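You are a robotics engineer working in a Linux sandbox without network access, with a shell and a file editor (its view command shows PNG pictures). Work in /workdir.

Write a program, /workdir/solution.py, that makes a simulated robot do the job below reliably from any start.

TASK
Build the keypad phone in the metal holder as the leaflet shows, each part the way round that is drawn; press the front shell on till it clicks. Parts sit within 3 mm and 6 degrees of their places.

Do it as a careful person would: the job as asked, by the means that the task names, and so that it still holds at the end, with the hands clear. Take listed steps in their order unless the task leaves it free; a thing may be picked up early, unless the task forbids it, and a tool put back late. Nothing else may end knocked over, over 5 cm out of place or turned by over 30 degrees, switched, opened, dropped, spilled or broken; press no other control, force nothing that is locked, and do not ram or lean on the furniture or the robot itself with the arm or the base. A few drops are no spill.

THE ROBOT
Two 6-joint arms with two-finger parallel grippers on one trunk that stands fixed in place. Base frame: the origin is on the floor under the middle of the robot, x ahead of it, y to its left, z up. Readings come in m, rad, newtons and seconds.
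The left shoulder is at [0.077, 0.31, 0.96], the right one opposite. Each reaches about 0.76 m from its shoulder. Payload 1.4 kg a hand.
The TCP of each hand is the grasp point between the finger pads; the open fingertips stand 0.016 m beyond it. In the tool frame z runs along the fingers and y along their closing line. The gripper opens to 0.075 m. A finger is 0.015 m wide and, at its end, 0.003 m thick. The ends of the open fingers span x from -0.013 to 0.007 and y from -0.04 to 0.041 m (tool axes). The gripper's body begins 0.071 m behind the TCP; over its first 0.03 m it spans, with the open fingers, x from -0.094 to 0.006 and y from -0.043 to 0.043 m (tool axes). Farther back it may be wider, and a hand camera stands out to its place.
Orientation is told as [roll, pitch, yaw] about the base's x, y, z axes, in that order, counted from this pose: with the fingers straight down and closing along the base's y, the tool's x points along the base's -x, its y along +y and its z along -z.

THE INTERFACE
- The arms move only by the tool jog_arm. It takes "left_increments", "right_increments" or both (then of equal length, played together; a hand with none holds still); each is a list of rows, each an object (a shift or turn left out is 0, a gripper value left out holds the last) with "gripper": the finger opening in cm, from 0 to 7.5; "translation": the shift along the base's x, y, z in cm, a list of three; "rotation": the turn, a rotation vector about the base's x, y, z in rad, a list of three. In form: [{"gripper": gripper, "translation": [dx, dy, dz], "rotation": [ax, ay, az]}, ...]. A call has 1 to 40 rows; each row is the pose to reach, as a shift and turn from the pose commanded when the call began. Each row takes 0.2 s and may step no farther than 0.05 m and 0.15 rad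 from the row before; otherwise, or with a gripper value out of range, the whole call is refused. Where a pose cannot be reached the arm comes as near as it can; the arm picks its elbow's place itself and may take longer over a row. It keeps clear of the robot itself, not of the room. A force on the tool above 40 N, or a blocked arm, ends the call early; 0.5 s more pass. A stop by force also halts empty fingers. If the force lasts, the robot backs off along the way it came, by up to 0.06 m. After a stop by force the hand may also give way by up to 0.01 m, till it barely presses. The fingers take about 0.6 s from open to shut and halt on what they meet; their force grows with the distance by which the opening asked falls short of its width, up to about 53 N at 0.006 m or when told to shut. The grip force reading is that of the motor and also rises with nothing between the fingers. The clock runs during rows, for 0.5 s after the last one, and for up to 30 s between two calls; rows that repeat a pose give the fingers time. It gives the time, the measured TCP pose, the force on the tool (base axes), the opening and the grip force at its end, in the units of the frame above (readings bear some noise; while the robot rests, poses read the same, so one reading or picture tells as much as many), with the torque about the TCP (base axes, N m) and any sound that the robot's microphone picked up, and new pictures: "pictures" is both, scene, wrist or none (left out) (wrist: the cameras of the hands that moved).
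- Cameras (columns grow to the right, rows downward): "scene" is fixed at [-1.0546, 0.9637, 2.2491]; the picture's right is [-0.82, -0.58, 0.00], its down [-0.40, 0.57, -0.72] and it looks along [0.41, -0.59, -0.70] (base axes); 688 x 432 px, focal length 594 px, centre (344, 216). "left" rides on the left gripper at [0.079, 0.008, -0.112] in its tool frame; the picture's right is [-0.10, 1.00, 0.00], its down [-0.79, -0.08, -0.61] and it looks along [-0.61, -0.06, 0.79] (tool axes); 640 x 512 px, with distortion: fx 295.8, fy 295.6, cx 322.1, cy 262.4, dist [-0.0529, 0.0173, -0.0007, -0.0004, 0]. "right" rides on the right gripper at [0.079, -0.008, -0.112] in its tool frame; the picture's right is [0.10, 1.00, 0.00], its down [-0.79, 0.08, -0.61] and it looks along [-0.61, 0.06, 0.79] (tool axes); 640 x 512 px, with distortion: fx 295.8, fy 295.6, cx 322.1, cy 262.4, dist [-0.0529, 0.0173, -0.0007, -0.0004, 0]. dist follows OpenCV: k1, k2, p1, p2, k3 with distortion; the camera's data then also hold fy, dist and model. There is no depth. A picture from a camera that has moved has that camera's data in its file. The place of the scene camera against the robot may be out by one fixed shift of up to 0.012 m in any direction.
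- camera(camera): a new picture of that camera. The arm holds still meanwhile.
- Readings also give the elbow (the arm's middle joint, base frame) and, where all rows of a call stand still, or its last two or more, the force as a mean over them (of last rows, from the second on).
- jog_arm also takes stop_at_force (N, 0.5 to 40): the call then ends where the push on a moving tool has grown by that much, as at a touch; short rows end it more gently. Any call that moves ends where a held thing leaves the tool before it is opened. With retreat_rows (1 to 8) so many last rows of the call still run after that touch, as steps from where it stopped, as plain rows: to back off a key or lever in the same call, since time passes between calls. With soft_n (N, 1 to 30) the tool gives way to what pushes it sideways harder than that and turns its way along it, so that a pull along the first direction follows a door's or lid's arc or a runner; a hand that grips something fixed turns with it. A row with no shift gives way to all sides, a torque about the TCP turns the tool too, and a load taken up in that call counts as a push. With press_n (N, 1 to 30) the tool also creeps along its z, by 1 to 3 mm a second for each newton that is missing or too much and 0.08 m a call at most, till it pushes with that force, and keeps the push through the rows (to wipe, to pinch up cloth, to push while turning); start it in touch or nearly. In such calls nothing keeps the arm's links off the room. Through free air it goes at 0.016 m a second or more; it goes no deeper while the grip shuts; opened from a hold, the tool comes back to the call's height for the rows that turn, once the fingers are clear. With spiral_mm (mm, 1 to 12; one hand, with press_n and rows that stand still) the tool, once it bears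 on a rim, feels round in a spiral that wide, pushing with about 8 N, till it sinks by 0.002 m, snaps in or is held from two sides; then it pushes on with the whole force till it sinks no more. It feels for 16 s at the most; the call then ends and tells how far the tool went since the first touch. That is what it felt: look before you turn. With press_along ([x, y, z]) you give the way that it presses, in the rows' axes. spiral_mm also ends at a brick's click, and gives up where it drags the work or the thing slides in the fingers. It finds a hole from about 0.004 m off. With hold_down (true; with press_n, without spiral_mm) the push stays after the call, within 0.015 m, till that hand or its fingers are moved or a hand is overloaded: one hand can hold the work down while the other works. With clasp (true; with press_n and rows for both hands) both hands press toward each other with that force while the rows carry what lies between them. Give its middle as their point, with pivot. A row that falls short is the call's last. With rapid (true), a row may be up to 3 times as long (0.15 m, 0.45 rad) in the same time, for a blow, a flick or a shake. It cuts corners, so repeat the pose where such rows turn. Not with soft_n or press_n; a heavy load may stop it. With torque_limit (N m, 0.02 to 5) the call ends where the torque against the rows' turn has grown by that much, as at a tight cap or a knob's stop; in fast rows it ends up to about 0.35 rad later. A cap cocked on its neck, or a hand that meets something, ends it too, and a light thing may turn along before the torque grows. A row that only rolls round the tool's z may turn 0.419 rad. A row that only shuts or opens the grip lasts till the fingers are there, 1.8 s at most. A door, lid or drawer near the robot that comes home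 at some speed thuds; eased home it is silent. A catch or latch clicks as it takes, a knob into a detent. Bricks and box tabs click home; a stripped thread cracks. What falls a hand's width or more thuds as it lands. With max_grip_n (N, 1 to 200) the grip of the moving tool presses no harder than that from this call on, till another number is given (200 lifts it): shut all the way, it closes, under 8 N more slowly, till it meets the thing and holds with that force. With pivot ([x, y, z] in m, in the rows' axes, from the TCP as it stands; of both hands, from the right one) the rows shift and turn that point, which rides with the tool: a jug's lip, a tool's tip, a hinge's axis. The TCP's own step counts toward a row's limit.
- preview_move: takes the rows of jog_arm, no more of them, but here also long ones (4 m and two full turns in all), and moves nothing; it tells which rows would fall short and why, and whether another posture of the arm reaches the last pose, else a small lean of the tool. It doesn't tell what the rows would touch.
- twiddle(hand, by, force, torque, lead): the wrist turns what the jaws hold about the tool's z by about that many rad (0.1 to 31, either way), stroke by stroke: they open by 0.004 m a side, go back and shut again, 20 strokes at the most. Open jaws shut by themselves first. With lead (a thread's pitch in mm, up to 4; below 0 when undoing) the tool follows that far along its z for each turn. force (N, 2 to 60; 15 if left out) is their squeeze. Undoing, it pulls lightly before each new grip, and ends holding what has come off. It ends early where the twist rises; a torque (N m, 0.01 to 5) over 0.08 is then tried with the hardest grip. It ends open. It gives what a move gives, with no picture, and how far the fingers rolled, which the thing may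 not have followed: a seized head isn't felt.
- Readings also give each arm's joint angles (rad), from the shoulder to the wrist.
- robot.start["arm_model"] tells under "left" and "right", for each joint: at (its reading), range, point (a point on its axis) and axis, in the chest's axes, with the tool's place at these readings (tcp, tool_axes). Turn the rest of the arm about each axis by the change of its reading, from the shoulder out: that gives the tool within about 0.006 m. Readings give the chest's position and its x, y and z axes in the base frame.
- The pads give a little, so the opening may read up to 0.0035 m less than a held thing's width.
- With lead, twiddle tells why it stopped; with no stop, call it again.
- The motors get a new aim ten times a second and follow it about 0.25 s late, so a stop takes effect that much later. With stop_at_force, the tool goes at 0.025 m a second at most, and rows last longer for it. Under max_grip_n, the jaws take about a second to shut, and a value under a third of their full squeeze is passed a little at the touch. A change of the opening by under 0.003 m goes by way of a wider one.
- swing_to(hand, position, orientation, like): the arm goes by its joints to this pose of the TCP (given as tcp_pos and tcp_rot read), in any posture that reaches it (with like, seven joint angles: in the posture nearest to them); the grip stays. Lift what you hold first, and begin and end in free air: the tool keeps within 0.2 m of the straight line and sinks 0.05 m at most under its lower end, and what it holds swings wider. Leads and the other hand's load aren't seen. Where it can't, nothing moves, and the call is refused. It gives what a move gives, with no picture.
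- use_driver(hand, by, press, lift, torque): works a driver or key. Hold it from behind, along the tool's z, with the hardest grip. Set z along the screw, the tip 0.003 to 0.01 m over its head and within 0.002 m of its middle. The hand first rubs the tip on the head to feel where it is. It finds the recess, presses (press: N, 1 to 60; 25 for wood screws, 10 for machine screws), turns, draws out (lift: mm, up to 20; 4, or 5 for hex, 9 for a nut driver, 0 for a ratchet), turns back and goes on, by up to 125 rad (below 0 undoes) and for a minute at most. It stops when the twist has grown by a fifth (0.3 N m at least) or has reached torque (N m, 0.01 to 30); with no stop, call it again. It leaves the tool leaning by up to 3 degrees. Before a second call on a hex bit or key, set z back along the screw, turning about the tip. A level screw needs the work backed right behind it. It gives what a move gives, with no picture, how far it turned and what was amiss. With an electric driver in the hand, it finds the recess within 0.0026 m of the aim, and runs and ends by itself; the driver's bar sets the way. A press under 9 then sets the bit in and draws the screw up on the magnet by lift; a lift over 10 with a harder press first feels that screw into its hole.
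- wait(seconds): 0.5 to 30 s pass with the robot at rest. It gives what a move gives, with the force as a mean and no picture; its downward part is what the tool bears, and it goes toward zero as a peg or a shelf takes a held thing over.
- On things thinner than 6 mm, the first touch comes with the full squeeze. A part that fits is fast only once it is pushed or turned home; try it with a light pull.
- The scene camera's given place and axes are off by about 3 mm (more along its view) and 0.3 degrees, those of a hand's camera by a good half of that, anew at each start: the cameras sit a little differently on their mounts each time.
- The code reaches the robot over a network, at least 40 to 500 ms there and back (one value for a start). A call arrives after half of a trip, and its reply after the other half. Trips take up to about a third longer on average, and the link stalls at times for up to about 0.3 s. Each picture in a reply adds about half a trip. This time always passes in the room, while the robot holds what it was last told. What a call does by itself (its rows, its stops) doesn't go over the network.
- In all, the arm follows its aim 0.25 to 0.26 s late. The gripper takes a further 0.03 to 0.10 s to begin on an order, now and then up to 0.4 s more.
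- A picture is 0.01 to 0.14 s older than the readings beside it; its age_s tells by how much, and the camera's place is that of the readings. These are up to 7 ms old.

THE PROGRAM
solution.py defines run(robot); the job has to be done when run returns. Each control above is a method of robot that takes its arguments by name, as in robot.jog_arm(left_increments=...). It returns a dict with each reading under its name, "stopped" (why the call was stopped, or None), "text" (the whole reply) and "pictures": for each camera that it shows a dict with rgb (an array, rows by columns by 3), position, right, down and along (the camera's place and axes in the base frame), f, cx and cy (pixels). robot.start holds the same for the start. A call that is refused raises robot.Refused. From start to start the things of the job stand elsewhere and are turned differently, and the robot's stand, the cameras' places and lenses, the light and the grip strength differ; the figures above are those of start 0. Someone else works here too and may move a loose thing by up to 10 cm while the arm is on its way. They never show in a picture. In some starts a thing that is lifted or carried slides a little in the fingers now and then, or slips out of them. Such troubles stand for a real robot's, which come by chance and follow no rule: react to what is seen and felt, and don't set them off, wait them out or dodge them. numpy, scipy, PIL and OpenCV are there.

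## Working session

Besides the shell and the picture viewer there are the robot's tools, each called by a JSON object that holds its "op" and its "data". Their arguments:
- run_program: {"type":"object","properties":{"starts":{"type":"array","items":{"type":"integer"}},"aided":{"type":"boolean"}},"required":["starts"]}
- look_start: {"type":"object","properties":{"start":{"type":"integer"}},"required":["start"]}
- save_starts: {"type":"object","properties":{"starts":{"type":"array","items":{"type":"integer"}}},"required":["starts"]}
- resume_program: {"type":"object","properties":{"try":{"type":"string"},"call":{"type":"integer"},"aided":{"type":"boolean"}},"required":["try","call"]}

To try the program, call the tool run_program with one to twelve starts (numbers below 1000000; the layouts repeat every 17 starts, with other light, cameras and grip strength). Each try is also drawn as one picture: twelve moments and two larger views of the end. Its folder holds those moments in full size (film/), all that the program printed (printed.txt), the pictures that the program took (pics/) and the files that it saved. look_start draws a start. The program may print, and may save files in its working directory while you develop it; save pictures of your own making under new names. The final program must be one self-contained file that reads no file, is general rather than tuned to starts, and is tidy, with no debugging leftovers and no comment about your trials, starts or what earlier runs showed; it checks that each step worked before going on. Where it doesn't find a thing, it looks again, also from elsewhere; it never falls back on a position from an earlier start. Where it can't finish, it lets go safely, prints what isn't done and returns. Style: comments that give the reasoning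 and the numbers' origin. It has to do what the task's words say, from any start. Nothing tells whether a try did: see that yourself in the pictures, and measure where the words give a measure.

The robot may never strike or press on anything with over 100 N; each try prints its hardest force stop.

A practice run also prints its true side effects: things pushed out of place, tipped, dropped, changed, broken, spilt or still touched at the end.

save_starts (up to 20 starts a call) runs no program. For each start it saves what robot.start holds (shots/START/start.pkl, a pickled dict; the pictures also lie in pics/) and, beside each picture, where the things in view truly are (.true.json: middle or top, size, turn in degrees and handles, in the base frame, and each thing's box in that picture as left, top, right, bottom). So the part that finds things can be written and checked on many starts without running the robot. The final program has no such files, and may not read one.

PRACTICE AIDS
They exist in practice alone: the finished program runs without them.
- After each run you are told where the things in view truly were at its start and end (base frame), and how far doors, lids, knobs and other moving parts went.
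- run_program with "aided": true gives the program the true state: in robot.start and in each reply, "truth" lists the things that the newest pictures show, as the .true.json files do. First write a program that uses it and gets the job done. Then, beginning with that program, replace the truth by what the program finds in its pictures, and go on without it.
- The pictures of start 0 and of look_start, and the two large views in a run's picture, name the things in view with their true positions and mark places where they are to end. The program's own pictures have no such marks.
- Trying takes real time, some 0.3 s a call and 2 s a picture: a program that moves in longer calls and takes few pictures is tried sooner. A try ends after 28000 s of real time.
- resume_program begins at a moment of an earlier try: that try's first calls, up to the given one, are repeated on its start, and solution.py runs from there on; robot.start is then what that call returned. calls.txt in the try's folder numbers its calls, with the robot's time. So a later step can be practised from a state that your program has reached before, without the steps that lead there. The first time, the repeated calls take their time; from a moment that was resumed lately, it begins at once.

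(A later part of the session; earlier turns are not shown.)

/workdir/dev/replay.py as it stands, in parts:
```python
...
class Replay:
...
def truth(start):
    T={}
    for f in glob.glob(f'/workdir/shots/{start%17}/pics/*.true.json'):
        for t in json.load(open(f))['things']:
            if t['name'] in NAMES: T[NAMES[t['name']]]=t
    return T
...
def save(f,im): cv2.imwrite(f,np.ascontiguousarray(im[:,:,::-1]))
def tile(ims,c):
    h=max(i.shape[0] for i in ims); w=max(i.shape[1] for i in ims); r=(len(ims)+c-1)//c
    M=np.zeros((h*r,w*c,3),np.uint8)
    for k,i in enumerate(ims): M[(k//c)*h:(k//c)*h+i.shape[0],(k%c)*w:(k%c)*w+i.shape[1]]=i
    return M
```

```bash
cd /workdir; ls runs | tail -20; for f in dev/nt.sh dev/mk.sh dev/ov.py dev/t_col.py dev/t_held.py dev/addon.py dev/ed.py dev/replay.py dev/t_crop.py; do echo "--- $f"; cat $f; done
```

```text
008_start8
009_start1
010_start12
010_start9
011_start12
011_start9
012_start15
012_start22
013_start26
013_start29
014_start17
014_start46
015_start19
015_start63
016_start19
017_start19
018_start18
018_start20
018_start21
018_start23
--- dev/nt.sh
#!/bin/bash
# nt.sh RUN from to [go]: notes between call numbers
f=$(ls /workdir/runs/$1*/notes.txt)
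awk -v a=$2 -v b=$3 -v g=$4 '/^\[/{n=substr($1,2)+0} n>=a && n<=b && (g || ($4!="go" && $4!="found"))' $f | sed 's/np.float64//g' | { if [ -z "$4" ]; then sed 's/|.*//'; else cat; fi; } | cut -c1-${W:-190}
--- dev/mk.sh
#!/bin/bash
# main.py: the clean program; solution.py: the same with debug lines and the recorder
# mk.sh [final | RUN PART [extra.py]]
cd /workdir; cat src/*.py dev/addon.py > dev/dbg.py; cat src/*.py | grep -v '#D$' > dev/main.py
if [ "$1" = final ]; then cp dev/main.py solution.py
elif [ -n "$1" ]; then f=$(ls /workdir/runs/$1*/cp_$2.pkl); sed "s#^RESUME = None#RESUME = '$f'#" dev/dbg.py > solution.py; grep "^CP $(echo $2 | tr _ ' ')" $(dirname $f)/notes.txt; [ -n "$3" ] && cat $3 >> solution.py
else cp dev/dbg.py solution.py; fi
python -c "import ast;ast.parse(open('solution.py').read());ast.parse(open('dev/main.py').read())"
--- dev/ov.py
"""ov.py RUN [cp] n1,n2,.. [thing] [scale]: replays with the current code and tiles overlays at those calls"""
import sys,io,contextlib,re,os; from replay import *; import dbg; from dbg import *
def replay(run,hook,upto=10**9,cp=None,quiet=True):
    r=Replay(run); src=open(r.d+'/solution.py').read(); m=re.search(r"^RESUME = '(.*)'",src,re.M); job=None
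    if m or cp:
        f=f'{r.d}/cp_{cp}.pkl' if cp else m.group(1); r.start={} if m else r.start
        job=load_state(r,f)
    else: job=Job(r)
    r.index()
    o=Job.look
    def look(s,arm):
        o(s,arm); hook(s,r.n)
        if r.n>=upto: raise End('done')
    Job.look=look; dbg.LIMIT=99
    def is_clear(s,goal):
        return r.preview()
    try:
        with contextlib.redirect_stdout(io.StringIO() if quiet else sys.stdout):
            dbg.restore=lambda j:job; dbg._run(r) if job else None
    except (End,Failure) as e: print(e)
    finally: Job.look=o
    return job
def crop(job,thing,scale,half=None):
    w=job.world; im=overlay(w,scale)
    if not thing: return im
    t=[t for t in w.things if t.name.startswith(thing)][0]
    p=mapped(inv(w.arm.camera()[0])@w.pose(t),np.zeros((1,3))); c=w.picture.project(p)[0]*scale; h=half or 240
    im=np.pad(im,((h,h),(h,h),(0,0))); x,y=np.clip(c,0,np.array(im.shape[1::-1])-2*h).astype(int); return im[y:y+2*h,x:x+2*h].copy()
if __name__=='__main__':
    a=sys.argv[1:]; run=a.pop(0); cp=None if a[0][0].isdigit() else a.pop(0); ns=list(map(int,a[0].split(','))); thing=a[1] if len(a)>1 else ''; scale=int(a[2]) if len(a)>2 else (4 if thing else 1); ims=[]
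    def hook(job,n):
        if n in ns:
            im=crop(job,thing,scale); cv2.putText(im,str(n),(5,20),0,.7,(255,255,255),2); ims.append(im)
    replay(run,hook,max(ns),cp,quiet=not os.environ.get('V'))
    save('/tmp/a.png',tile(ims,3 if len(ims)!=4 else 2))
--- dev/t_col.py
"""t_col.py RUN: collects pictures with camera poses and part poses -> /tmp/col_RUN.pkl"""
import sys; from ov import *
run=sys.argv[1]; out=[]
def hook(job,n):
    w=job.world; cam=w.arm.camera()[0]
    out.append(dict(n=n,file=job.robot.files[n,w.arm.side],data={k:v for k,v in w.arm.reply['pictures'][w.arm.side].items() if k!='rgb'},cam=cam,mount=w.arm.mount.value,opening=w.arm.opening,
        things={t.name:(w.pose(t),t.hand is not None,getattr(t,'installed',False),t.fit.share if t.fit else 0) for t in w.things if t.known}))
for cp in sys.argv[2:] or [None]:
    replay(run,hook,cp=cp)
out=list({o['n']:o for o in out}.values())
pickle.dump(out,open(f'/tmp/col_{run}.pkl','wb')); print(len(out),out[-1]['n'])
--- dev/t_held.py
"""t_held.py PART RUN.. : refits the held (or, with ALL=1, every close) view of a part with the current shapes"""
import sys,os; from replay import *; from dbg import *
name=sys.argv[1]; part=[p for p in lay_out()[2] if p.name==name][0]; s=part.shape; ims=[]; step=int(os.environ.get('STEP',1)); rows=[]
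for run in sys.argv[2:]:
    for o in pickle.load(open(f'/tmp/col_{run}.pkl','rb')):
        if name not in o['things']: continue
        p,held,inst,sh=o['things'][name]; q=inv(o['cam'])@p
        if norm(q[:3,3])>190 or (not held and not os.environ.get('ALL')): continue
        pic=Picture(dict(o['data'],rgb=cv2.imread(o['file'])[:,:,::-1]))
        def visible(q):
            pts=mapped(q,s.points); v=s.facing(inv(q)[:3,3])&pic.covers(pts); pts*=1-2/norm(pts,axis=1,keepdims=True)
            return np.flatnonzero(v&~hidden(gripper_solids(o['opening']),o['mount'][:3,3],mapped(o['mount'],pts),1.5))
        f=pic.fit(s,q,spread(.5,.5,1.5,1),visible,lenient=held)
        if f is None: print(run,o['n'],'none'); rows.append((0,0))
        else: rows.append((f.share,len(f.found))); q=f.pose
        u=pic.project(q[:3,3][None]+q[:3,2]*3)[0].round().astype(int); h=int(max(11,norm(s.size[:2])*.62)*296/norm(q[:3,3]))+1; k=240/(2*h)
        im=np.pad(pic.rgb,((h,h),(h,h),(0,0)))[u[1]:u[1]+2*h,u[0]:u[0]+2*h]; im=cv2.resize(np.clip(255*(im/255)**.7,0,255).astype(np.uint8),(240,240),interpolation=cv2.INTER_CUBIC)
        for i in visible(q):
            v=np.round((pic.project(mapped(q,s.points[i:i+1]))[0]-u+h+.5)*k-.5).astype(int); cv2.circle(im,tuple(v.tolist()),1,(0,255,0) if f and i in f.found else (255,0,255),-1)
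        cv2.putText(im,f'{run[-2:]}/{o["n"]} {sh:.2f}>{rows[-1][0]:.2f}',(3,14),0,.45,(255,255,255),1); ims.append((rows[-1][0],im))
R=np.array(rows); print(name,len(R),'share min/10%/median',np.percentile(R[:,0],[0,10,50]),'found',np.percentile(R[:,1],[0,10,50]))
ims.sort(key=lambda t:t[0]); N=int(os.environ.get('N',10)); sel=[ims[int(i)][1] for i in np.unique((np.linspace(0,1,N)**2*(len(ims)-1)).round())]
save(os.environ.get('O','/tmp/a.png'),tile(sel,5))
--- dev/addon.py


# ---- development only ----
import pickle, sys, time, traceback, glob, os
RESUME = None
LIMIT = 6
def checkpoint(job, name):
    w = job.world
    if not isinstance(job.robot, Recorder): return
    start = dict(job.robot.start); start['pictures'] = {h: {a: b for a, b in p.items() if a != 'rgb'} for h, p in start['pictures'].items()}
    state = dict(start=start, n=job.robot.n, cov=w.kalman.covariance, values=[e.value for e in w.kalman.estimates], busy=[a.side for a in job.busy], arm=w.arm.side,
                 things={t.name: (t.known, getattr(t, 'installed', False)) for t in w.things},
                 arms=[{k: getattr(a, k) for k in ('reading', 'opening', 'command', 'sag', 'effects', 'landings')} for a in w.arms], time=w.arm.reply['time'])
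    pickle.dump(state, open(f'cp_{name.replace(" ", "_")}.pkl', 'wb'))
    print(f'CP {name} call {job.robot.n}')
def load_state(robot, file):
    s = pickle.load(open(file, 'rb')); now = robot.__dict__.get('now', robot.start); robot.start = s['start']; job = Job(robot); w = job.world
    w.kalman.covariance = s['cov']
    for e, v in zip(w.kalman.estimates, s['values']): e.value = v
    for t in w.things: t.known, t.installed = s['things'][t.name]
    for a, d in zip(w.arms, s['arms']): a.__dict__.update(d); a.reply = dict(a.reply, time=s['time'])
    job.busy = [a for a in w.arms if a.side in s['busy']]; w.arm = [a for a in w.arms if a.side == s['arm']][0]; robot.n = s['n']
    if 'time' in now: print('resumed', now['time'], s['time'], (w.arm.read(now) - w.arm.reading)[:3, 3].round(2))
    return job
def restore(job):
    return load_state(job.robot, RESUME) if RESUME else job
class Recorder:
    def __init__(s, robot):
        s.robot = robot; s.start = robot.start; s.Refused = robot.Refused; s.n = 0; s.f = open('log.pkl', 'wb'); s.dump('start', {}, robot.start)
    def dump(s, name, k, r):
        r = dict(r); r['pictures'] = {h: {a: b for a, b in p.items() if a != 'rgb'} for h, p in r.get('pictures', {}).items()}
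        pickle.dump((s.n, name, k, r, time.time()), s.f); s.f.flush()
    def __getattr__(s, name):
        def call(**k):
            r = getattr(s.robot, name)(**k); s.n += 1; s.dump(name, k, r); return r
        return call
_run = run
def run(robot):
    t = time.time(); out = sys.stdout
    rec = Recorder(robot)
    if RESUME: rec.now, rec.start = rec.start, pickle.load(open(RESUME, 'rb'))['start']
    class Tee:
        def __init__(s): s.f = open('notes.txt', 'w'); s.skip = False
        def write(s, text):
            s.f.write(text); s.f.flush()
            if (text.startswith('[') and text.endswith(']')) or text.startswith('CP '): s.skip = True
            if not s.skip: out.write(text)
            if text.endswith('\n'): s.skip = False
        def flush(s): pass
    sys.stdout = Tee()
    try: _run(rec)
    except Exception: print(traceback.format_exc()[-700:])
    finally: sys.stdout = out
    print('real seconds', round(time.time() - t))
--- dev/ed.py
def sub(f,a,b):
    f='/workdir/src/'+f; s=open(f).read(); assert s.count(a)==1,(f,s.count(a),a); open(f,'w').write(s.replace(a,b))
--- dev/replay.py
import pickle, glob, json, sys, time, cv2, numpy as np
sys.path.insert(0,'/workdir/dev')
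np.set_printoptions(precision=2,suppress=True,linewidth=190)
def read_log(run):
    d=glob.glob(f'/workdir/runs/{run}')[0]; L=[]
    with open(d+'/log.pkl','rb') as f:
        while True:
            try: L.append(pickle.load(f))
            except EOFError: break
    return d,L
class End(BaseException): pass
class Replay:
    class Refused(Exception): pass
    def __init__(s,run):
        s.d,s.L=read_log(run); s.n=0; s.files={}
        for h in('left','right','scene'):
            F=sorted(glob.glob(f'{s.d}/pics/*_{h}.png'),key=lambda f:int(f.split('/')[-1].split('_')[0]))
            for l,f in zip([l for l in s.L if h in l[3]['pictures']],F): s.files[l[0],h]=f
        s.at={l[0]:l for l in s.L}; s.start=s.reply(0)
    def index(s): pass
    def reply(s,n):
        k,name,kw,r,t=s.L[0] if n==0 else s.at[n]; r=dict(r)
        r['pictures']={h:dict(p,rgb=cv2.imread(s.files[k,h])[:,:,::-1].copy()) for h,p in r['pictures'].items()}
        return r
    def __getattr__(s,name):
        if name.startswith('_'): raise AttributeError(name)
        def call(**k):
            s.n+=1
            if name=='preview_move' and s.n in s.at and s.at[s.n][1]!=name:
                s.n-=1; return {'text':'every row is in reach'}
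            while name!='preview_move' and s.n in s.at and s.at[s.n][1]=='preview_move': s.n+=1
            if s.n not in s.at: raise End('log ends')
            kk=s.at[s.n][2]
            if s.at[s.n][1]!=name or set(kk)!=set(k): raise End(f'diverged at {s.n}: {set(kk)} vs {set(k)}')
            return s.reply(s.n)
        return call
NAMES={'rear shell':'rear shell','small battery':'battery','loudspeaker':'loudspeaker','rear camera':'rear camera','vibration motor':'motor','torch module':'torch','main board':'main board','display module':'display','earpiece':'earpiece','keypad':'keypad','front shell':'front shell'}
def truth(start):
    T={}
    for f in glob.glob(f'/workdir/shots/{start%17}/pics/*.true.json'):
        for t in json.load(open(f))['things']:
            if t['name'] in NAMES: T[NAMES[t['name']]]=t
    return T
def overlay(world,scale=2,things=None):
    from dbg import mapped,inv
    pic=world.picture; im=cv2.resize(pic.rgb.astype(np.uint8),None,fx=scale,fy=scale,interpolation=cv2.INTER_CUBIC)
    cam=inv(world.arm.camera()[0])
    for t in things or world.things:
        if not t.known: continue
        pose=cam@world.pose(t); shown=world.visibility(t,pose)(pose)
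        if not len(shown): continue
        for i,p in zip(shown,pic.project(mapped(pose,t.shape.points[shown]))):
            c=(255,255,0) if t.fit is None else (0,255,0) if i in t.fit.found else (255,0,255)
            u=np.round((p+.5)*scale-.5).astype(int); im[u[1],u[0]]=c
            if scale>1: im[u[1]:u[1]+2,u[0]:u[0]+2]=c
    return im
def save(f,im): cv2.imwrite(f,np.ascontiguousarray(im[:,:,::-1]))
def tile(ims,c):
    h=max(i.shape[0] for i in ims); w=max(i.shape[1] for i in ims); r=(len(ims)+c-1)//c
    M=np.zeros((h*r,w*c,3),np.uint8)
    for k,i in enumerate(ims): M[(k//c)*h:(k//c)*h+i.shape[0],(k%c)*w:(k%c)*w+i.shape[1]]=i
    return M
--- dev/t_crop.py
import sys; from replay import *; from dbg import *
name=sys.argv[1]; C=[]
for run in sys.argv[2:]:
    for o in pickle.load(open(f'/tmp/col_{run}.pkl','rb')):
        if name in o['things']:
            p,held,inst,sh=o['things'][name]; q=inv(o['cam'])@p
            if sh>0 and not held: C.append((norm(q[:3,3]),o,q,run))
C.sort(key=lambda c:c[0]); pick=[]
for c in C:
    d=inv(c[2])[:3,3]; d/=norm(d)
    if all(norm(d-e)>0.22 for e,_ in pick): pick.append((d,c))
ims=[]
for d,(dist,o,q,run) in pick[:12]:
    rgb=cv2.imread(o['file'])[:,:,::-1]; pic=Picture(dict(o['data'],rgb=rgb)); u=pic.project(q[:3,3][None]+q[:3,2]*3)[0].round().astype(int); h=int(13*296/dist)+1
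    im=np.pad(rgb,((h,h),(h,h),(0,0)))[u[1]:u[1]+2*h,u[0]:u[0]+2*h]; im=cv2.resize(im,(330,330),interpolation=cv2.INTER_CUBIC); cv2.putText(im,f'{run[-2:]}/{o["n"]} {dist:.0f}mm {np.degrees(np.arccos(d[2])):.0f}deg',(3,16),0,.5,(255,255,255),1); ims.append(im)
save('/tmp/a.png',tile(ims,4))
```

```bash
cd /workdir; ls runs/018_start18 | head -40; grep -n "PLAN\|Trying\|slid\|Giving\|While\|SEAT\|lifted" runs/018_start18/printed.txt | cut -c1-220
```

```text
calls.txt
cp_battery.pkl
cp_rear_shell.pkl
cp_torch.pkl
film
film.png
log.pkl
notes.txt
pics
printed.txt
solution.py
1:Trying again: the torch has slid in the fingers.
2:Trying again: the torch is not to be seen in the fingers.
3:Trying again: the torch is not to be seen in the fingers.
4:Trying again: the torch has slid in the fingers.
5:Trying again: the torch is not to be seen in the fingers.
6:Trying again: the torch has slid in the fingers.
7:Trying again: the torch has slid in the fingers.
8:Giving up: too many setbacks. Not done: fitting the torch, fitting the loudspeaker, fitting the motor, fitting the rear camera, fitting the main board, fitting the earpiece, fitting the display, fitting the keypad, fit
9:While withdrawing: the left arm cannot reach.
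```

```bash
cd /workdir; grep -n "^CP" runs/018_start18/notes.txt; W=230 bash dev/nt.sh 018_start18 95 150 go | grep -v " go " | head -50; cd dev; (python t_col.py 018_start18 torch &  python t_col.py 018_start21 torch; wait) 2>&1 | tail
```

```text
22:CP rear shell call 21
82:CP battery call 111
104:CP torch call 131
[95 206s l] down [0.03 0.44 0.67] | holder:0.76/0 front :0.71/1 rear s:0.85/1 main b:0.76/1 keypad:0.62/1
[96 210s l] down [0.2  0.26 1.44] | holder:0.76/0 front :0.68/2 rear s:0.85/0 main b:0.71/1
[97 213s l] down [1.39 0.68 1.3 ] | holder:0.74/1 front :0.70/1 rear s:0.87/2 main b:0.71/0
[98 217s l] down [0.21 0.39 0.55] | holder:0.76/0 front :0.72/1 rear s:0.83/0 main b:0.74/0
[100 220s l] shut 47.1 50 12.1 | holder:0.76/0 front :0.72/1 rear s:0.83/0 main b:0.74/0
[101 222s l] lifted 47.1 [-0.09  0.    0.38 -0.   -0.    0.  ] [ 0.14 -0.17  0.29 -0.   -0.    0.  ] | holder:0.80/0 front :0.93/2 rear s:0.82/0 main b:0.82/0 keypad:0.70/1 displa:0.65/1
[102 230s l] at [ 0.66 -1.79 21.86] 1.92 [0.14 0.28 0.19] [-0.3, 0.4, 0.3] | holder:0.98/1 front :0.86/1 rear s:0.64/1 left m:1.00/0 right :0.94/0 torch:0.82/1
[103 233s l] at [-0.42  1.05 10.1 ] 1.28 [0.11 0.24 0.15] [0.0, 0.1, 0.7] | holder:0.96/0 front :0.84/0 rear s:0.64/1 left m:1.00/0 right :1.00/0 torch:0.78/1
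[104 236s l] at [ 0.4  -0.34  5.73] 0.53 [0.11 0.28 0.15] [0.2, -0.6, 1.0] | holder:0.96/0 front :0.83/1 rear s:0.66/0 left m:1.00/0 right :0.88/0
[105 239s l] sunk | holder:0.96/0 front :0.83/1 rear s:0.66/0 left m:1.00/0 right :0.88/0
[105 239s l] at [0.45 0.62 0.21] 0.8 [0.11 0.24 0.13] [-1.3, 0.8, 2.5] | holder:0.94/1 front :0.83/1 rear s:0.67/5 left m:1.00/0 right :1.00/0 torch:0.82/1
[111 249s l] SEAT rear shell [0.34 0.39 0.44] 0.58 [0.55 0.17 0.33 0.7 ] | holder:0.97/2 front :0.95/2 rear s:0.98/1 main b:0.94/1 left m:1.00/0 keypad:0.61/2 torch:0.95/1
CP battery call 111
[113 249s l] PLAN battery left lean 10 tip 2.9 width 52.0 gaps (4.5, 4.5) to rear shell 0 yaw 89 cost 1.9 | holder:0.97/2 front :0.95/2 rear s:0.98/1 main b:0.94/1 left m:1.00/0 keypad:0.61/2 torch:0.95/1
[116 264s l] hover [0.66 0.96 6.97] | left m:1.00/0 batter:0.95/1 rear c:0.98/0
[117 266s l] down [1.03 0.21 0.46] | left m:1.00/0 batter:0.95/2 rear c:0.98/0
[119 269s l] shut 51.2 52.0 10.6 | left m:1.00/0 batter:0.95/2 rear c:0.98/0
[120 271s l] lifted 51.2 [ 1.81  0.02 -0.01  0.01  0.01  0.  ] [ 0.66  0.1   0.36  0.   -0.01  0.  ] | left m:1.00/0 batter:0.99/2 motor:0.93/0 rear c:0.96/3
[122 282s l] at [-0.16 -1.   18.2 ] 1.03 [0.34 0.18 0.39] [1.1, -0.4, 0.4] | holder:0.97/0 front :0.96/0 rear s:0.99/0 main b:0.90/1 batter:0.97/0
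[123 285s l] at [-0.29  0.22  8.9 ] 0.39 [0.3  0.15 0.34] [-0.8, 0.7, 0.0] | holder:0.97/0 front :0.93/0 rear s:0.98/0 main b:0.95/1 batter:0.98/0
[124 289s l] at [ 0.54 -0.7   4.14] 0.92 [0.28 0.14 0.32] [-6.1, 3.9, 0.8] | holder:0.97/1 front :0.96/0 rear s:1.00/0 main b:0.84/0 batter:0.98/0
[125 292s l] at [-0.09  0.48  5.49] 0.5 [0.27 0.13 0.3 ] [0.9, 0.1, 0.3] | holder:0.98/0 front :0.92/0 rear s:0.99/0 main b:0.86/1 batter:0.98/0
[126 295s l] sunk | holder:0.98/0 front :0.92/0 rear s:0.99/0 main b:0.86/1 batter:0.98/0
[126 295s l] at [0.1  0.55 0.42] 0.6 [0.26 0.13 0.29] [0.8, 0.1, 3.0] | holder:0.97/0 front :0.98/0 rear s:0.99/0 main b:0.76/0 batter:0.98/0
[131 306s l] SEAT battery [0.28 0.5  0.45] 0.6 [0.48 0.55 0.41 0.34] | holder:0.99/2 front :0.91/1 rear s:0.98/1 main b:0.87/1 left m:1.00/0 batter:0.96/0 keypad:0.64/1 torch:0.95/1
CP torch call 131
[133 306s l] PLAN torch left lean 20 tip 2.9 width 16.2 gaps (4.5, 1.6) to rear shell 180 yaw -91 cost 3.7 | holder:0.99/2 front :0.91/1 rear s:0.98/1 main b:0.87/1 left m:1.00/0 batter:0.96/0 keypad:0.64/1 torch:0.95/1
[136 322s l] hover [0.42 0.33 5.52] | holder:0.65/1 front :1.00/0 rear s:0.81/0 left m:1.00/1 torch:0.93/1 motor:0.93/0 rear c:0.90/1
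[137 325s l] down [0.02 0.68 1.68] | holder:0.73/0 front :1.00/0 rear s:0.82/0 left m:0.98/0 torch:0.97/1 motor:0.87/0 rear c:0.93/1
[138 329s l] down [0.14 0.27 0.27] | holder:0.68/0 front :1.00/0 rear s:0.78/0 left m:1.00/1 torch:0.98/1 motor:0.91/0 rear c:0.95/1
[140 331s l] shut 15.1 16.2 14.0 | holder:0.68/0 front :1.00/0 rear s:0.78/0 left m:1.00/1 torch:0.98/1 motor:0.91/0 rear c:0.95/1
[141 333s l] slid [-0.1  -1.21  3.04  0.    0.   -0.  ] 0 False | holder:0.63/0 rear s:0.93/0 left m:1.00/1 batter:1.00/0 torch:0.85/0 motor:0.83/0 rear c:0.86/0
[141 333s l] lifted 15.1 [ 2.23  0.05  2.44 -0.   -0.   -0.  ] [-0.12 -1.28  1.88  0.    0.   -0.  ] | holder:0.63/0 rear s:0.93/0 left m:1.00/1 batter:1.00/0 torch:0.85/0 motor:0.83/0 rear c:0.86/0
Trying again: the torch has slid in the fingers.
[142 336s l] at [-0.63 -0.79 13.87] 1.03 [0.26 1.79 1.44] [8.0, -0.4, -1.2] | rear s:0.93/0 left m:1.00/1 batter:1.00/0 torch:0.85/0 motor:0.96/0 rear c:0.80/0
[143 339s l] at [-0.27  0.27  3.44] 0.38 [0.24 1.72 1.38] [5.8, 0.2, -0.6] | front :1.00/0 rear s:0.93/0 left m:1.00/1 batter:1.00/0 torch:0.80/0 motor:0.87/0 rear c:0.84/2
[144 342s l] at [ 1.07  0.18 -0.02] 1.09 [0.2  0.46 0.29] [0.8, 0.1, 1.5] | front :1.00/0 rear s:0.91/0 left m:1.00/1 batter:1.00/0 torch:0.80/0 motor:0.85/0 rear c:0.95/0
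[149 346s l] PLAN torch left lean 25 tip 2.9 width 16.2 gaps (4.5, 1.6) to rear shell 180 yaw -90 cost 3.8 | holder:0.78/2 rear s:0.87/0 left m:0.98/1 batter:1.00/0 torch:0.97/1 motor:0.88/0 rear c:0.82/1
resumed 0.0 306.2 [-262.9  414.2  175.4]
92 263
resumed 0.0 302.3 [-93.5  97.1 158.5]
diverged at 240: {'left_increments', 'max_grip_n'} vs {'left_increments'}
92 238
```

```bash
cd /workdir/dev; N=15 python t_held.py torch 018_start18 018_start21; W=200 bash nt.sh 018_start18 149 270 | head -90
```

```text
torch 84 share min/10%/median [0.33 0.66 0.8 ] found [14.  26.3 32.5]
[149 346s l] PLAN torch left lean 25 tip 2.9 width 16.2 gaps (4.5, 1.6) to rear shell 180 yaw -90 cost 3.8 
[152 358s l] hover [0.29 0.54 7.69] 
[153 361s l] down [0.31 0.52 0.  ] 
[155 363s l] shut 15.1 16.2 14.6 
[156 365s l] lifted 15.1 [-1.6   0.02 -0.3   0.    0.02 -0.  ] [ 0.06  0.54 -0.31  0.01 -0.    0.  ] 
Trying again: the torch is not to be seen in the fingers.
[158 380s l] at [ 0.54  0.33 14.79] 0.65 [0.19 0.67 0.52] [0.9, -0.9, 1.0] 
[159 383s l] at [-0.69 -0.25  2.27] 0.74 [0.16 0.66 0.5 ] [1.0, -0.8, 0.5] 
[160 386s l] at [ 0.06 -0.41 -0.01] 0.43 [0.16 0.4  0.26] [-2.0, 0.2, 2.5] 
[165 390s l] PLAN torch left lean 30 tip 2.9 width 16.2 gaps (4.5, 1.6) to rear shell 180 yaw -89 cost 3.9 
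[168 402s l] hover [0.36 0.55 7.43] 
[169 405s l] down [0.62 0.15 0.98] 
[170 409s l] down [0.55 0.65 1.25] 
[171 412s l] down [0.26 0.08 0.02] 
[173 415s l] shut 15.3 16.2 10.6 
[174 417s l] lifted 15.3 [-1.45  0.03 -1.    0.    0.03 -0.  ] [ 0.01  0.43 -0.3   0.   -0.   -0.  ] 
Trying again: the torch is not to be seen in the fingers.
[176 432s l] at [-1.21  1.18 13.2 ] 1.71 [0.17 0.63 0.43] [-1.5, 0.2, 0.0] 
[177 435s l] at [-0.01 -0.92  2.1 ] 0.93 [0.16 0.62 0.42] [-9.5, -0.1, 1.1] 
[178 438s l] at [-0.01 -0.95 -0.01] 0.96 [0.15 0.42 0.24] [-1.8, 0.0, 1.2] 
[183 442s l] PLAN torch left lean 35 tip 2.9 width 16.2 gaps (4.5, 1.6) to rear shell 180 yaw -88 cost 4.1 
[186 453s l] hover [0.43 0.15 6.92] 
[187 456s l] down [0.1  0.94 0.28] 
[189 459s l] shut 15.1 16.2 14.5 
[190 461s l] lifted 15.1 [-0.68  0.03 -0.46 -0.    0.02  0.  ] [-0.12  0.19 -0.12  0.    0.   -0.  ] 
[191 468s l] at [-0.59  1.21 19.58] 1.38 [0.17 0.67 0.37] [-3.2, 1.9, 1.9] 
[192 471s l] at [ 0.37 -1.25 11.24] 1.32 [0.15 0.65 0.36] [0.6, -0.6, -0.5] 
[193 474s l] at [1.34 0.82 3.34] 1.6 [0.13 0.64 0.35] [0.8, -1.5, 0.0] 
[194 478s l] at [-0.2  -0.04  4.92] 0.2 [0.12 0.64 0.35] [0.5, 0.6, 1.1] 
[195 481s l] sunk 
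[195 481s l] slid [ 0.05  0.65 -0.41 -0.05 -0.   -0.  ] 0 False 
Trying again: the torch has slid in the fingers.
[196 488s l] at [-0.67  1.08 12.8 ] 1.3 [0.2  1.95 1.05] [-4.6, 0.9, 1.1] 
[197 492s l] at [0.58 0.11 5.21] 0.59 [0.18 1.82 0.97] [0.8, 0.8, 0.8] 
[198 494s l] at [ 0.35 -1.07  0.07] 1.12 [0.15 0.61 0.28] [-1.6, -0.2, 1.9] 
[203 498s l] PLAN torch left lean 40 tip 2.9 width 16.2 gaps (4.5, 1.6) to rear shell 180 yaw -86 cost 4.1 
[206 510s l] hover [0.36 0.6  6.75] 
[207 513s l] down [0.98 0.22 1.59] 
[208 516s l] down [1.51 0.88 1.15] 
[209 520s l] down [0.44 0.55 0.75] 
[210 523s l] down [0.02 0.18 0.33] 
[212 526s l] shut 15.3 16.2 11.6 
[213 528s l] lifted 15.3 [ 1.79 -0.01  2.12  0.    0.03 -0.  ] [-0.03 -0.39  0.82 -0.   -0.   -0.  ] 
[214 535s l] at [-0.23  0.67 20.48] 0.74 [0.17 0.7  0.3 ] [-2.9, 2.1, 1.0] 
[215 538s l] at [ 0.61 -0.65  9.01] 0.9 [0.15 0.69 0.29] [-0.2, 0.1, 0.8] 
[216 542s l] at [-0.34  0.25  5.23] 0.44 [0.14 0.69 0.28] [-0.9, 0.3, 0.5] 
[217 544s l] sunk 
[217 544s l] at [-1.62 -1.9   2.6 ] 2.54 [0.15 0.69 0.28] [-1.3, 1.6, 2.0] 
[218 548s l] at [ 0.04 -0.73  5.61] 0.73 [0.13 0.68 0.28] [0.1, 0.4, 0.6] 
Trying again: the torch is not to be seen in the fingers.
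[220 559s l] at [ 0.58 -0.81 14.57] 1.01 [0.14 0.67 0.28] [-0.7, -0.3, 0.8] 
[221 562s l] at [-0.38  1.02  2.14] 1.1 [0.14 0.67 0.28] [4.9, 0.9, -0.9] 
[222 564s l] at [ 0.24  0.84 -0.06] 0.89 [0.14 0.53 0.2 ] [-3.0, 0.9, 1.8] 
[227 568s l] PLAN torch left lean 25 tip 2.9 width 16.2 gaps (4.5, 1.6) to rear shell 180 yaw -86 cost 4.3 
[230 580s l] hover [0.23 0.08 7.17] 
[231 583s l] down [0.11 0.96 1.4 ] 
[232 587s l] down [1.38 0.79 0.22] 
[234 590s l] shut 15.3 16.2 10.6 
[235 592s l] lifted 15.3 [-1.25 -0.01  1.36  0.    0.03  0.  ] [ 0.03 -0.13  0.3   0.   -0.    0.  ] 
[236 599s l] slid [ 0.11  2.01  1.44  0.03 -0.   -0.  ] 0 False 
Trying again: the torch has slid in the fingers.
[237 607s l] at [-1.    1.06 12.31] 1.5 [0.21 1.92 1.29] [0.3, 0.2, 0.2] 
[238 610s l] at [1.92 0.32 6.63] 1.98 [0.2  1.8  1.22] [-0.2, 0.0, 0.9] 
[239 613s l] at [0.11 0.53 3.63] 0.54 [0.19 1.71 1.17] [0.2, 0.8, 0.6] 
[240 616s l] at [ 0.19 -1.59  0.08] 1.61 [0.13 0.48 0.29] [-1.9, 0.2, 2.1] 
[245 620s l] PLAN torch left lean 20 tip 2.9 width 16.2 gaps (4.5, 1.6) to rear shell 180 yaw -86 cost 4.3 
[248 631s l] hover [0.18 0.38 6.8 ] 
[249 634s l] down [0.   1.31 1.17] 
[250 638s l] down [1.03 0.97 0.85] 
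[251 642s l] down [0.76 0.9  0.92] 
[252 645s l] down [0.34 0.02 0.72] 
[254 648s l] shut 15.3 16.2 10.5 
[255 650s l] lifted 15.3 [ 0.19  0.01  2.32 -0.    0.03  0.  ] [-0.04  0.34 -0.12  0.01  0.   -0.  ] 
[256 657s l] at [-0.24 -0.11 20.77] 0.28 [0.18 0.63 0.55] [-1.3, 0.1, 0.3] 
[257 660s l] at [ 0.03 -0.1   7.74] 0.11 [0.15 0.62 0.54] [-1.6, 1.2, 0.0] 
[258 664s l] at [0.44 0.53 5.27] 0.69 [0.14 0.62 0.53] [0.1, 1.2, 0.6] 
[259 667s l] at [ 0.24 -0.33  5.  ] 0.41 [0.13 0.61 0.53] [-0.4, 1.8, 0.0] 
[260 670s l] sunk 
[260 670s l] at [-0.59 -0.75  1.74] 0.96 [0.14 0.61 0.53] [0.8, -0.7, 3.4] 
[261 674s l] rubbed 
[261 674s l] at [-0.66 -0.8   1.71] 1.04 [0.14 0.61 0.52] [1.8, -0.9, 3.6] 
[262 678s l] at [-0.13  0.58  4.09] 0.63 [0.13 0.6  0.52] [-0.4, -0.3, 0.3] 
[263 680s l] sunk 
[263 680s l] slid [-0.04 -1.54  2.04 -0.26  0.    0.  ] 0 False 
Trying again: the torch has slid in the fingers.
Giving up: too many setbacks. Not done: fitting the torch, fitting the loudspeaker, fitting the motor, fitting the rear camera, fitting the main board, fitting the earpiece, fitting the display, fitti
While withdrawing: the left arm cannot reach.
```

View /tmp/a.png

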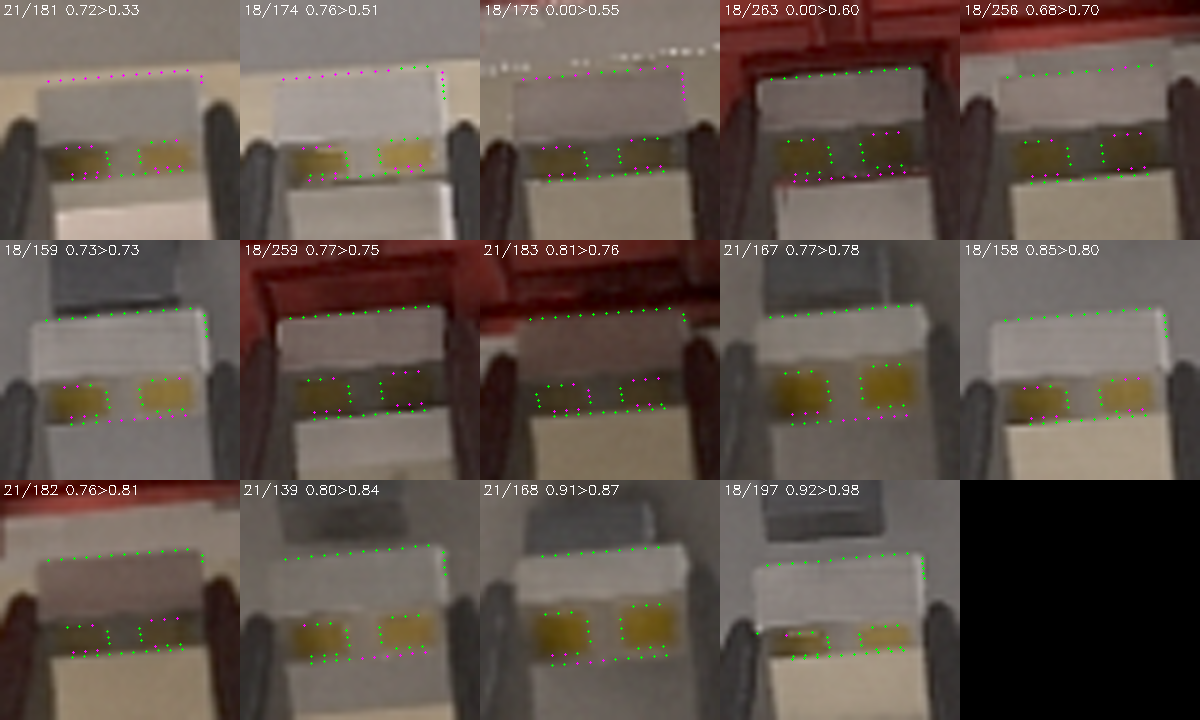

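```bash
cd /workdir/dev; W=170 bash nt.sh 018_start20 0 110 | head -70
```

```text
CP rear shell call 18
[20 62s r] PLAN rear shell right lean 10 tip 0.6 width 52.0 gaps (4.5, 4.5) to holder 0 yaw 87 cost 0.7 
[23 76s r] hover [0.87 0.45 6.88] 
[24 78s r] down [0.8  0.58 0.58] 
[25 82s r] down [0.71 0.08 0.23] 
[27 85s r] shut 51.6 52.0 15.0 
[28 86s r] lifted 51.6 [ 1.21  0.03  0.98 -0.   -0.01  0.  ] [ 0.06 -0.23  1.02 -0.02 -0.    0.  ] 
[29 94s r] at [ 2.08  0.69 21.17] 2.41 [0.17 0.22 0.27] [1.0, -0.5, 0.5] 
[30 97s r] at [ 1.79 -0.51  8.22] 1.97 [0.15 0.2  0.23] [0.9, 0.3, 2.0] 
[31 100s r] slid [ 0.18  0.6   1.9  -0.03 -0.02 -0.  ] 0 True 
[31 100s r] at [-0.16  1.01  8.66] 1.06 [0.17 0.29 0.34] [1.8, 0.3, 1.5] 
[32 104s r] slid [ 0.28  0.36  1.92 -0.1  -0.02 -0.  ] 0 True 
[32 104s r] at [ 0.52 -1.18  5.76] 1.44 [0.17 0.31 0.33] [0.9, 0.0, 2.3] 
[33 107s r] slid [ 0.33  0.26  1.89 -0.13 -0.02 -0.  ] 0 True 
[33 107s r] at [-0.4  -0.42  7.56] 0.71 [0.18 0.33 0.33] [0.2, -0.4, 0.4] 
[34 110s r] sunk 
[34 110s r] slid [ 0.35  0.23  1.83 -0.16 -0.02 -0.  ] 0 False 
Trying again: the rear shell has slid in the fingers.
[35 118s r] at [ 0.56 -0.2  12.88] 0.76 [0.32 0.39 0.4 ] [0.6, -0.4, -0.1] 
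[36 121s r] at [0.41 0.21 2.85] 0.71 [0.21 0.3  0.26] [1.4, 0.2, 0.6] 
[37 123s r] at [0.32 0.71 1.11] 0.95 [0.2  0.27 0.19] [0.8, -0.7, 6.0] 
[42 128s r] PLAN rear shell right lean 15 tip 0.6 width 52.0 gaps (4.5, 4.5) to holder 0 yaw 87 cost 1.0 
[45 138s r] hover [0.06 0.82 6.4 ] 
[46 142s r] down [1.14 0.4  0.71] 
[47 145s r] down [0.77 0.22 1.83] 
[48 149s r] down [0.09 0.86 0.4 ] 
[50 152s r] shut 51.3 52.0 9.3 
[51 153s r] lifted 51.3 [-0.7   0.09 -0.52  0.   -0.02 -0.  ] [ 0.03 -0.38  0.   -0.    0.   -0.  ] 
[52 160s r] at [ 0.52 -1.51 20.52] 1.66 [0.16 0.24 0.26] [-0.7, -1.7, 0.1] 
[53 163s r] at [ 0.79  0.82 10.87] 1.15 [0.14 0.21 0.22] [0.2, -1.1, 0.4] 
[54 167s r] slid [ 0.31 -1.32 -0.25 -0.06 -0.01 -0.01] 0 True 
[54 167s r] at [0.32 0.55 6.72] 0.71 [0.17 0.32 0.32] [1.5, 0.7, 0.6] 
[55 170s r] slid [ 0.39 -1.85 -0.03 -0.13 -0.01 -0.01] 0 True 
[55 170s r] at [-0.05 -1.46  5.96] 1.69 [0.17 0.34 0.32] [-2.1, -2.7, 0.0] 
[56 174s r] slid [ 0.43 -2.06 -0.16 -0.17 -0.01 -0.01] 0 False 
Trying again: the rear shell has slid in the fingers.
[57 182s r] at [-0.88 -0.26 13.52] 1.09 [0.22 0.33 0.28] [-1.1, -1.3, 0.2] 
[58 185s r] at [-0.35 -1.15  1.88] 1.3 [0.19 0.29 0.24] [0.5, -0.2, 0.2] 
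[59 187s r] slid [ 0.04 -1.48 -0.93 -0.19 -0.   -0.  ] 0 False 
[59 187s r] at [-0.11 -0.19  0.13] 0.4 [0.21 0.35 0.22] [-0.3, -0.2, 3.2] 
[64 192s r] PLAN rear shell right lean 5 tip 0.6 width 52.0 gaps (4.5, 4.5) to holder 0 yaw 87 cost 1.1 
[67 203s r] hover [0.25 0.04 6.81] 
[68 206s r] down [0.69 0.04 0.16] 
[70 209s r] shut 51.6 52.0 13.7 
[71 210s r] lifted 51.6 [ 2.38  0.15  1.77  0.   -0.02 -0.01] [ 0.08 -1.05  0.39 -0.    0.   -0.01] 
[72 218s r] at [ 1.14 -0.77 19.08] 1.48 [0.16 0.2  0.26] [-0.8, -1.3, 0.5] 
[73 221s r] at [-0.82  1.57 11.27] 1.84 [0.14 0.19 0.23] [0.4, 0.2, 0.3] 
[74 224s r] at [0.15 0.2  9.29] 0.41 [0.14 0.17 0.21] [-1.9, -2.4, 1.3] 
[75 226s r] sunk 
[75 226s r] slid [ 0.29  1.56  2.6  -0.1  -0.02 -0.01] 0.42105263157894735 True 
[75 226s r] at [-0.34  0.19  4.99] 0.62 [0.18 0.29 0.34] [-0.4, -1.2, 5.0] 
[76 230s r] rubbed 
[76 230s r] at [-0.34  0.21  4.82] 0.64 [0.16 0.23 0.26] [1.6, -0.2, 6.5] 
[77 234s r] at [-0.17 -1.08  8.4 ] 1.18 [0.15 0.2  0.23] [0.3, -0.9, 1.4] 
[78 238s r] slid [ 0.24  1.65  2.4  -0.12 -0.02 -0.01] 0 True 
[78 238s r] at [-0.05  1.56  8.12] 1.58 [0.17 0.3  0.33] [-0.9, -2.6, 1.6] 
[79 241s r] slid [ 0.27  1.38  2.64 -0.15 -0.03 -0.01] 0 False 
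Trying again: the rear shell has slid in the fingers.
[80 248s r] at [-0.64 -0.06 11.6 ] 0.77 [0.23 0.32 0.3 ] [0.1, -0.5, 1.0] 
[81 252s r] at [ 0.16 -0.2   1.93] 0.43 [0.2  0.27 0.25] [0.2, 0.3, 0.6] 
[82 254s r] at [0.1  0.15 0.41] 0.35 [0.19 0.25 0.19] [-1.1, -1.5, 3.5] 
[87 258s r] PLAN rear shell right lean 20 tip 0.6 width 52.0 gaps (4.5, 4.5) to holder 0 yaw 87 cost 1.3 
[90 269s r] hover [1.01 1.49 8.35] 
[91 272s r] down [0.74 0.16 0.09] 
[93 275s r] shut 51.6 52.0 10.8 
[94 277s r] lifted 51.3 [-0.05  0.01  0.08 -0.   -0.02 -0.  ] [ 0.03 -0.2   0.32 -0.01 -0.   -0.  ] 
[95 284s r] at [ 1.51  0.44 20.61] 1.78 [0.16 0.26 0.25] [0.1, -0.1, 0.2] 
[96 287s r] at [ 0.88 -0.34  9.84] 1.15 [0.15 0.22 0.21] [-0.2, 0.5, 0.8] 
[97 291s r] slid [ 0.37 -1.1   0.62 -0.06 -0.02 -0.  ] 0 True 
[97 291s r] at [-0.84 -0.13  7.39] 1.15 [0.18 0.35 0.31] [-0.4, -0.2, 0.3] 
```

```bash
cd /workdir/dev; python ov.py 018_start20 22,28,30,31,33,34
```

```text
done
```

View /tmp/a.png

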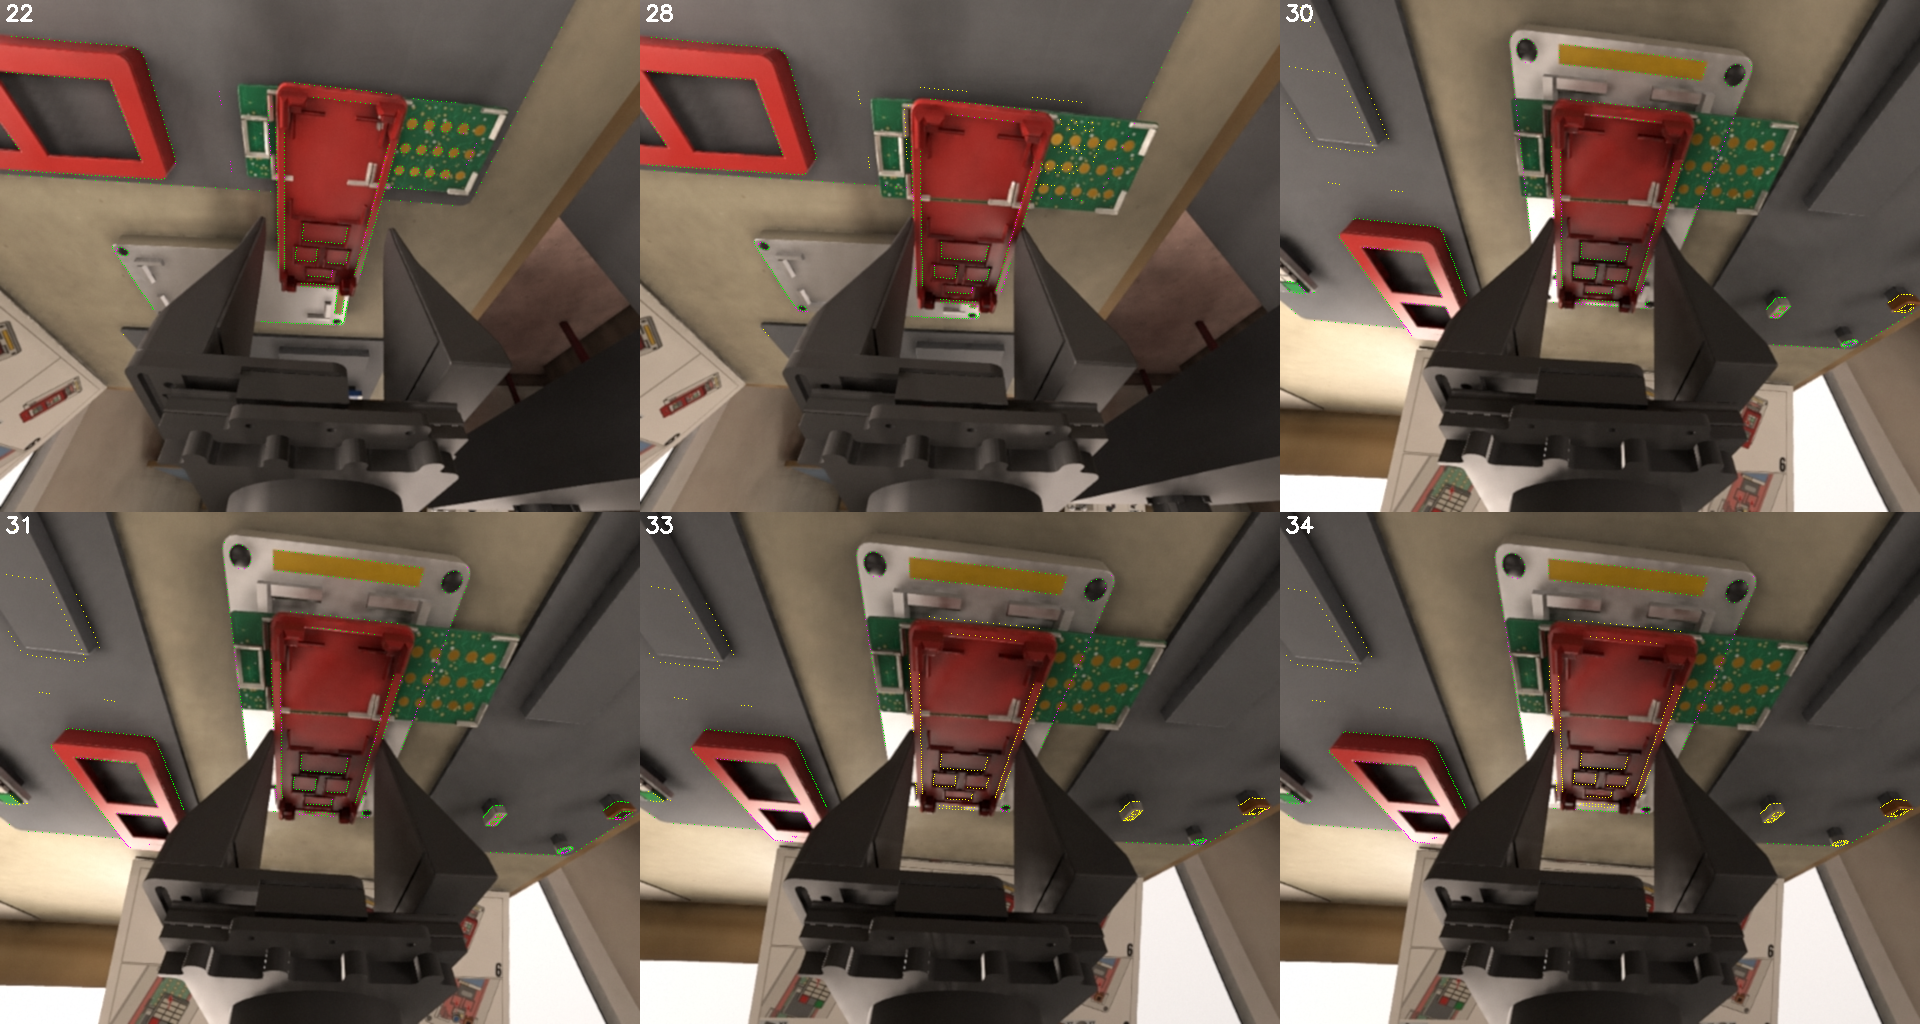

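```bash
cd /workdir/dev; ls ../runs | tr '\n' ' '; python - <<'E'
from replay import *
for s in range(17):
    T=truth(s); r,b=T['rear shell'],T.get('main board')
    if s==3: print(r); print(b)
    print(s,'rear',{k:r[k] for k in r if k in('middle','top','turn','turn_deg','size')},'board',b and {k:b[k] for k in b if k in('middle','top','turn','turn_deg')})
E
```

```text
002_start1 003_start13 004_start13 005_start15 006_start15 007_start15 008_start0 008_start16 008_start4 008_start8 009_start1 010_start12 010_start9 011_start12 011_start9 012_start15 012_start22 013_start26 013_start29 014_start17 014_start46 015_start19 015_start63 016_start19 017_start19 018_start18 018_start20 018_start21 018_start23 0 rear {'size': [0.052, 0.122, 0.012]} board {}
1 rear {'size': [0.052, 0.122, 0.012]} board {}
2 rear {'size': [0.052, 0.122, 0.012]} board {}
{'name': 'rear shell', 'centre': [0.346, -0.048, 0.759], 'size': [0.052, 0.122, 0.012], 'yaw': -3.0, 'tilt': 0, 'foot_top_z': [0.753, 0.766], 'box': [26, 109, 164, 169]}
{'name': 'main board', 'centre': [0.33, -0.087, 0.754], 'size': [0.041, 0.111, 0.003], 'yaw': -92.0, 'tilt': 1, 'foot_top_z': [0.752, 0.756], 'box': [4, 58, 102, 178]}
3 rear {'size': [0.052, 0.122, 0.012]} board {}
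4 rear {'size': [0.052, 0.122, 0.012]} board {}
5 rear {'size': [0.052, 0.122, 0.012]} board {}
6 rear {'size': [0.052, 0.122, 0.012]} board {}
7 rear {'size': [0.052, 0.122, 0.012]} board {}
8 rear {'size': [0.052, 0.122, 0.012]} board {}
9 rear {'size': [0.052, 0.122, 0.012]} board {}
10 rear {'size': [0.052, 0.122, 0.012]} board {}
11 rear {'size': [0.052, 0.122, 0.012]} board {}
12 rear {'size': [0.052, 0.122, 0.012]} board {}
13 rear {'size': [0.052, 0.122, 0.012]} board {}
14 rear {'size': [0.052, 0.122, 0.012]} board {}
15 rear {'size': [0.052, 0.122, 0.012]} board {}
16 rear {'size': [0.052, 0.122, 0.012]} board {}
```

```bash
cd /workdir/dev; python - <<'E'
from replay import *
r=Replay('018_start20')
ims=[]
for n in (22,25,28,29):
    f=r.files[n,'right']; im=cv2.imread(f)[:,:,::-1]
    ims.append(cv2.resize(im[60:260,200:530],None,fx=3,fy=3,interpolation=cv2.INTER_CUBIC))
save('/tmp/a.png',tile(ims,2))
E
```

```text
(no output)
```

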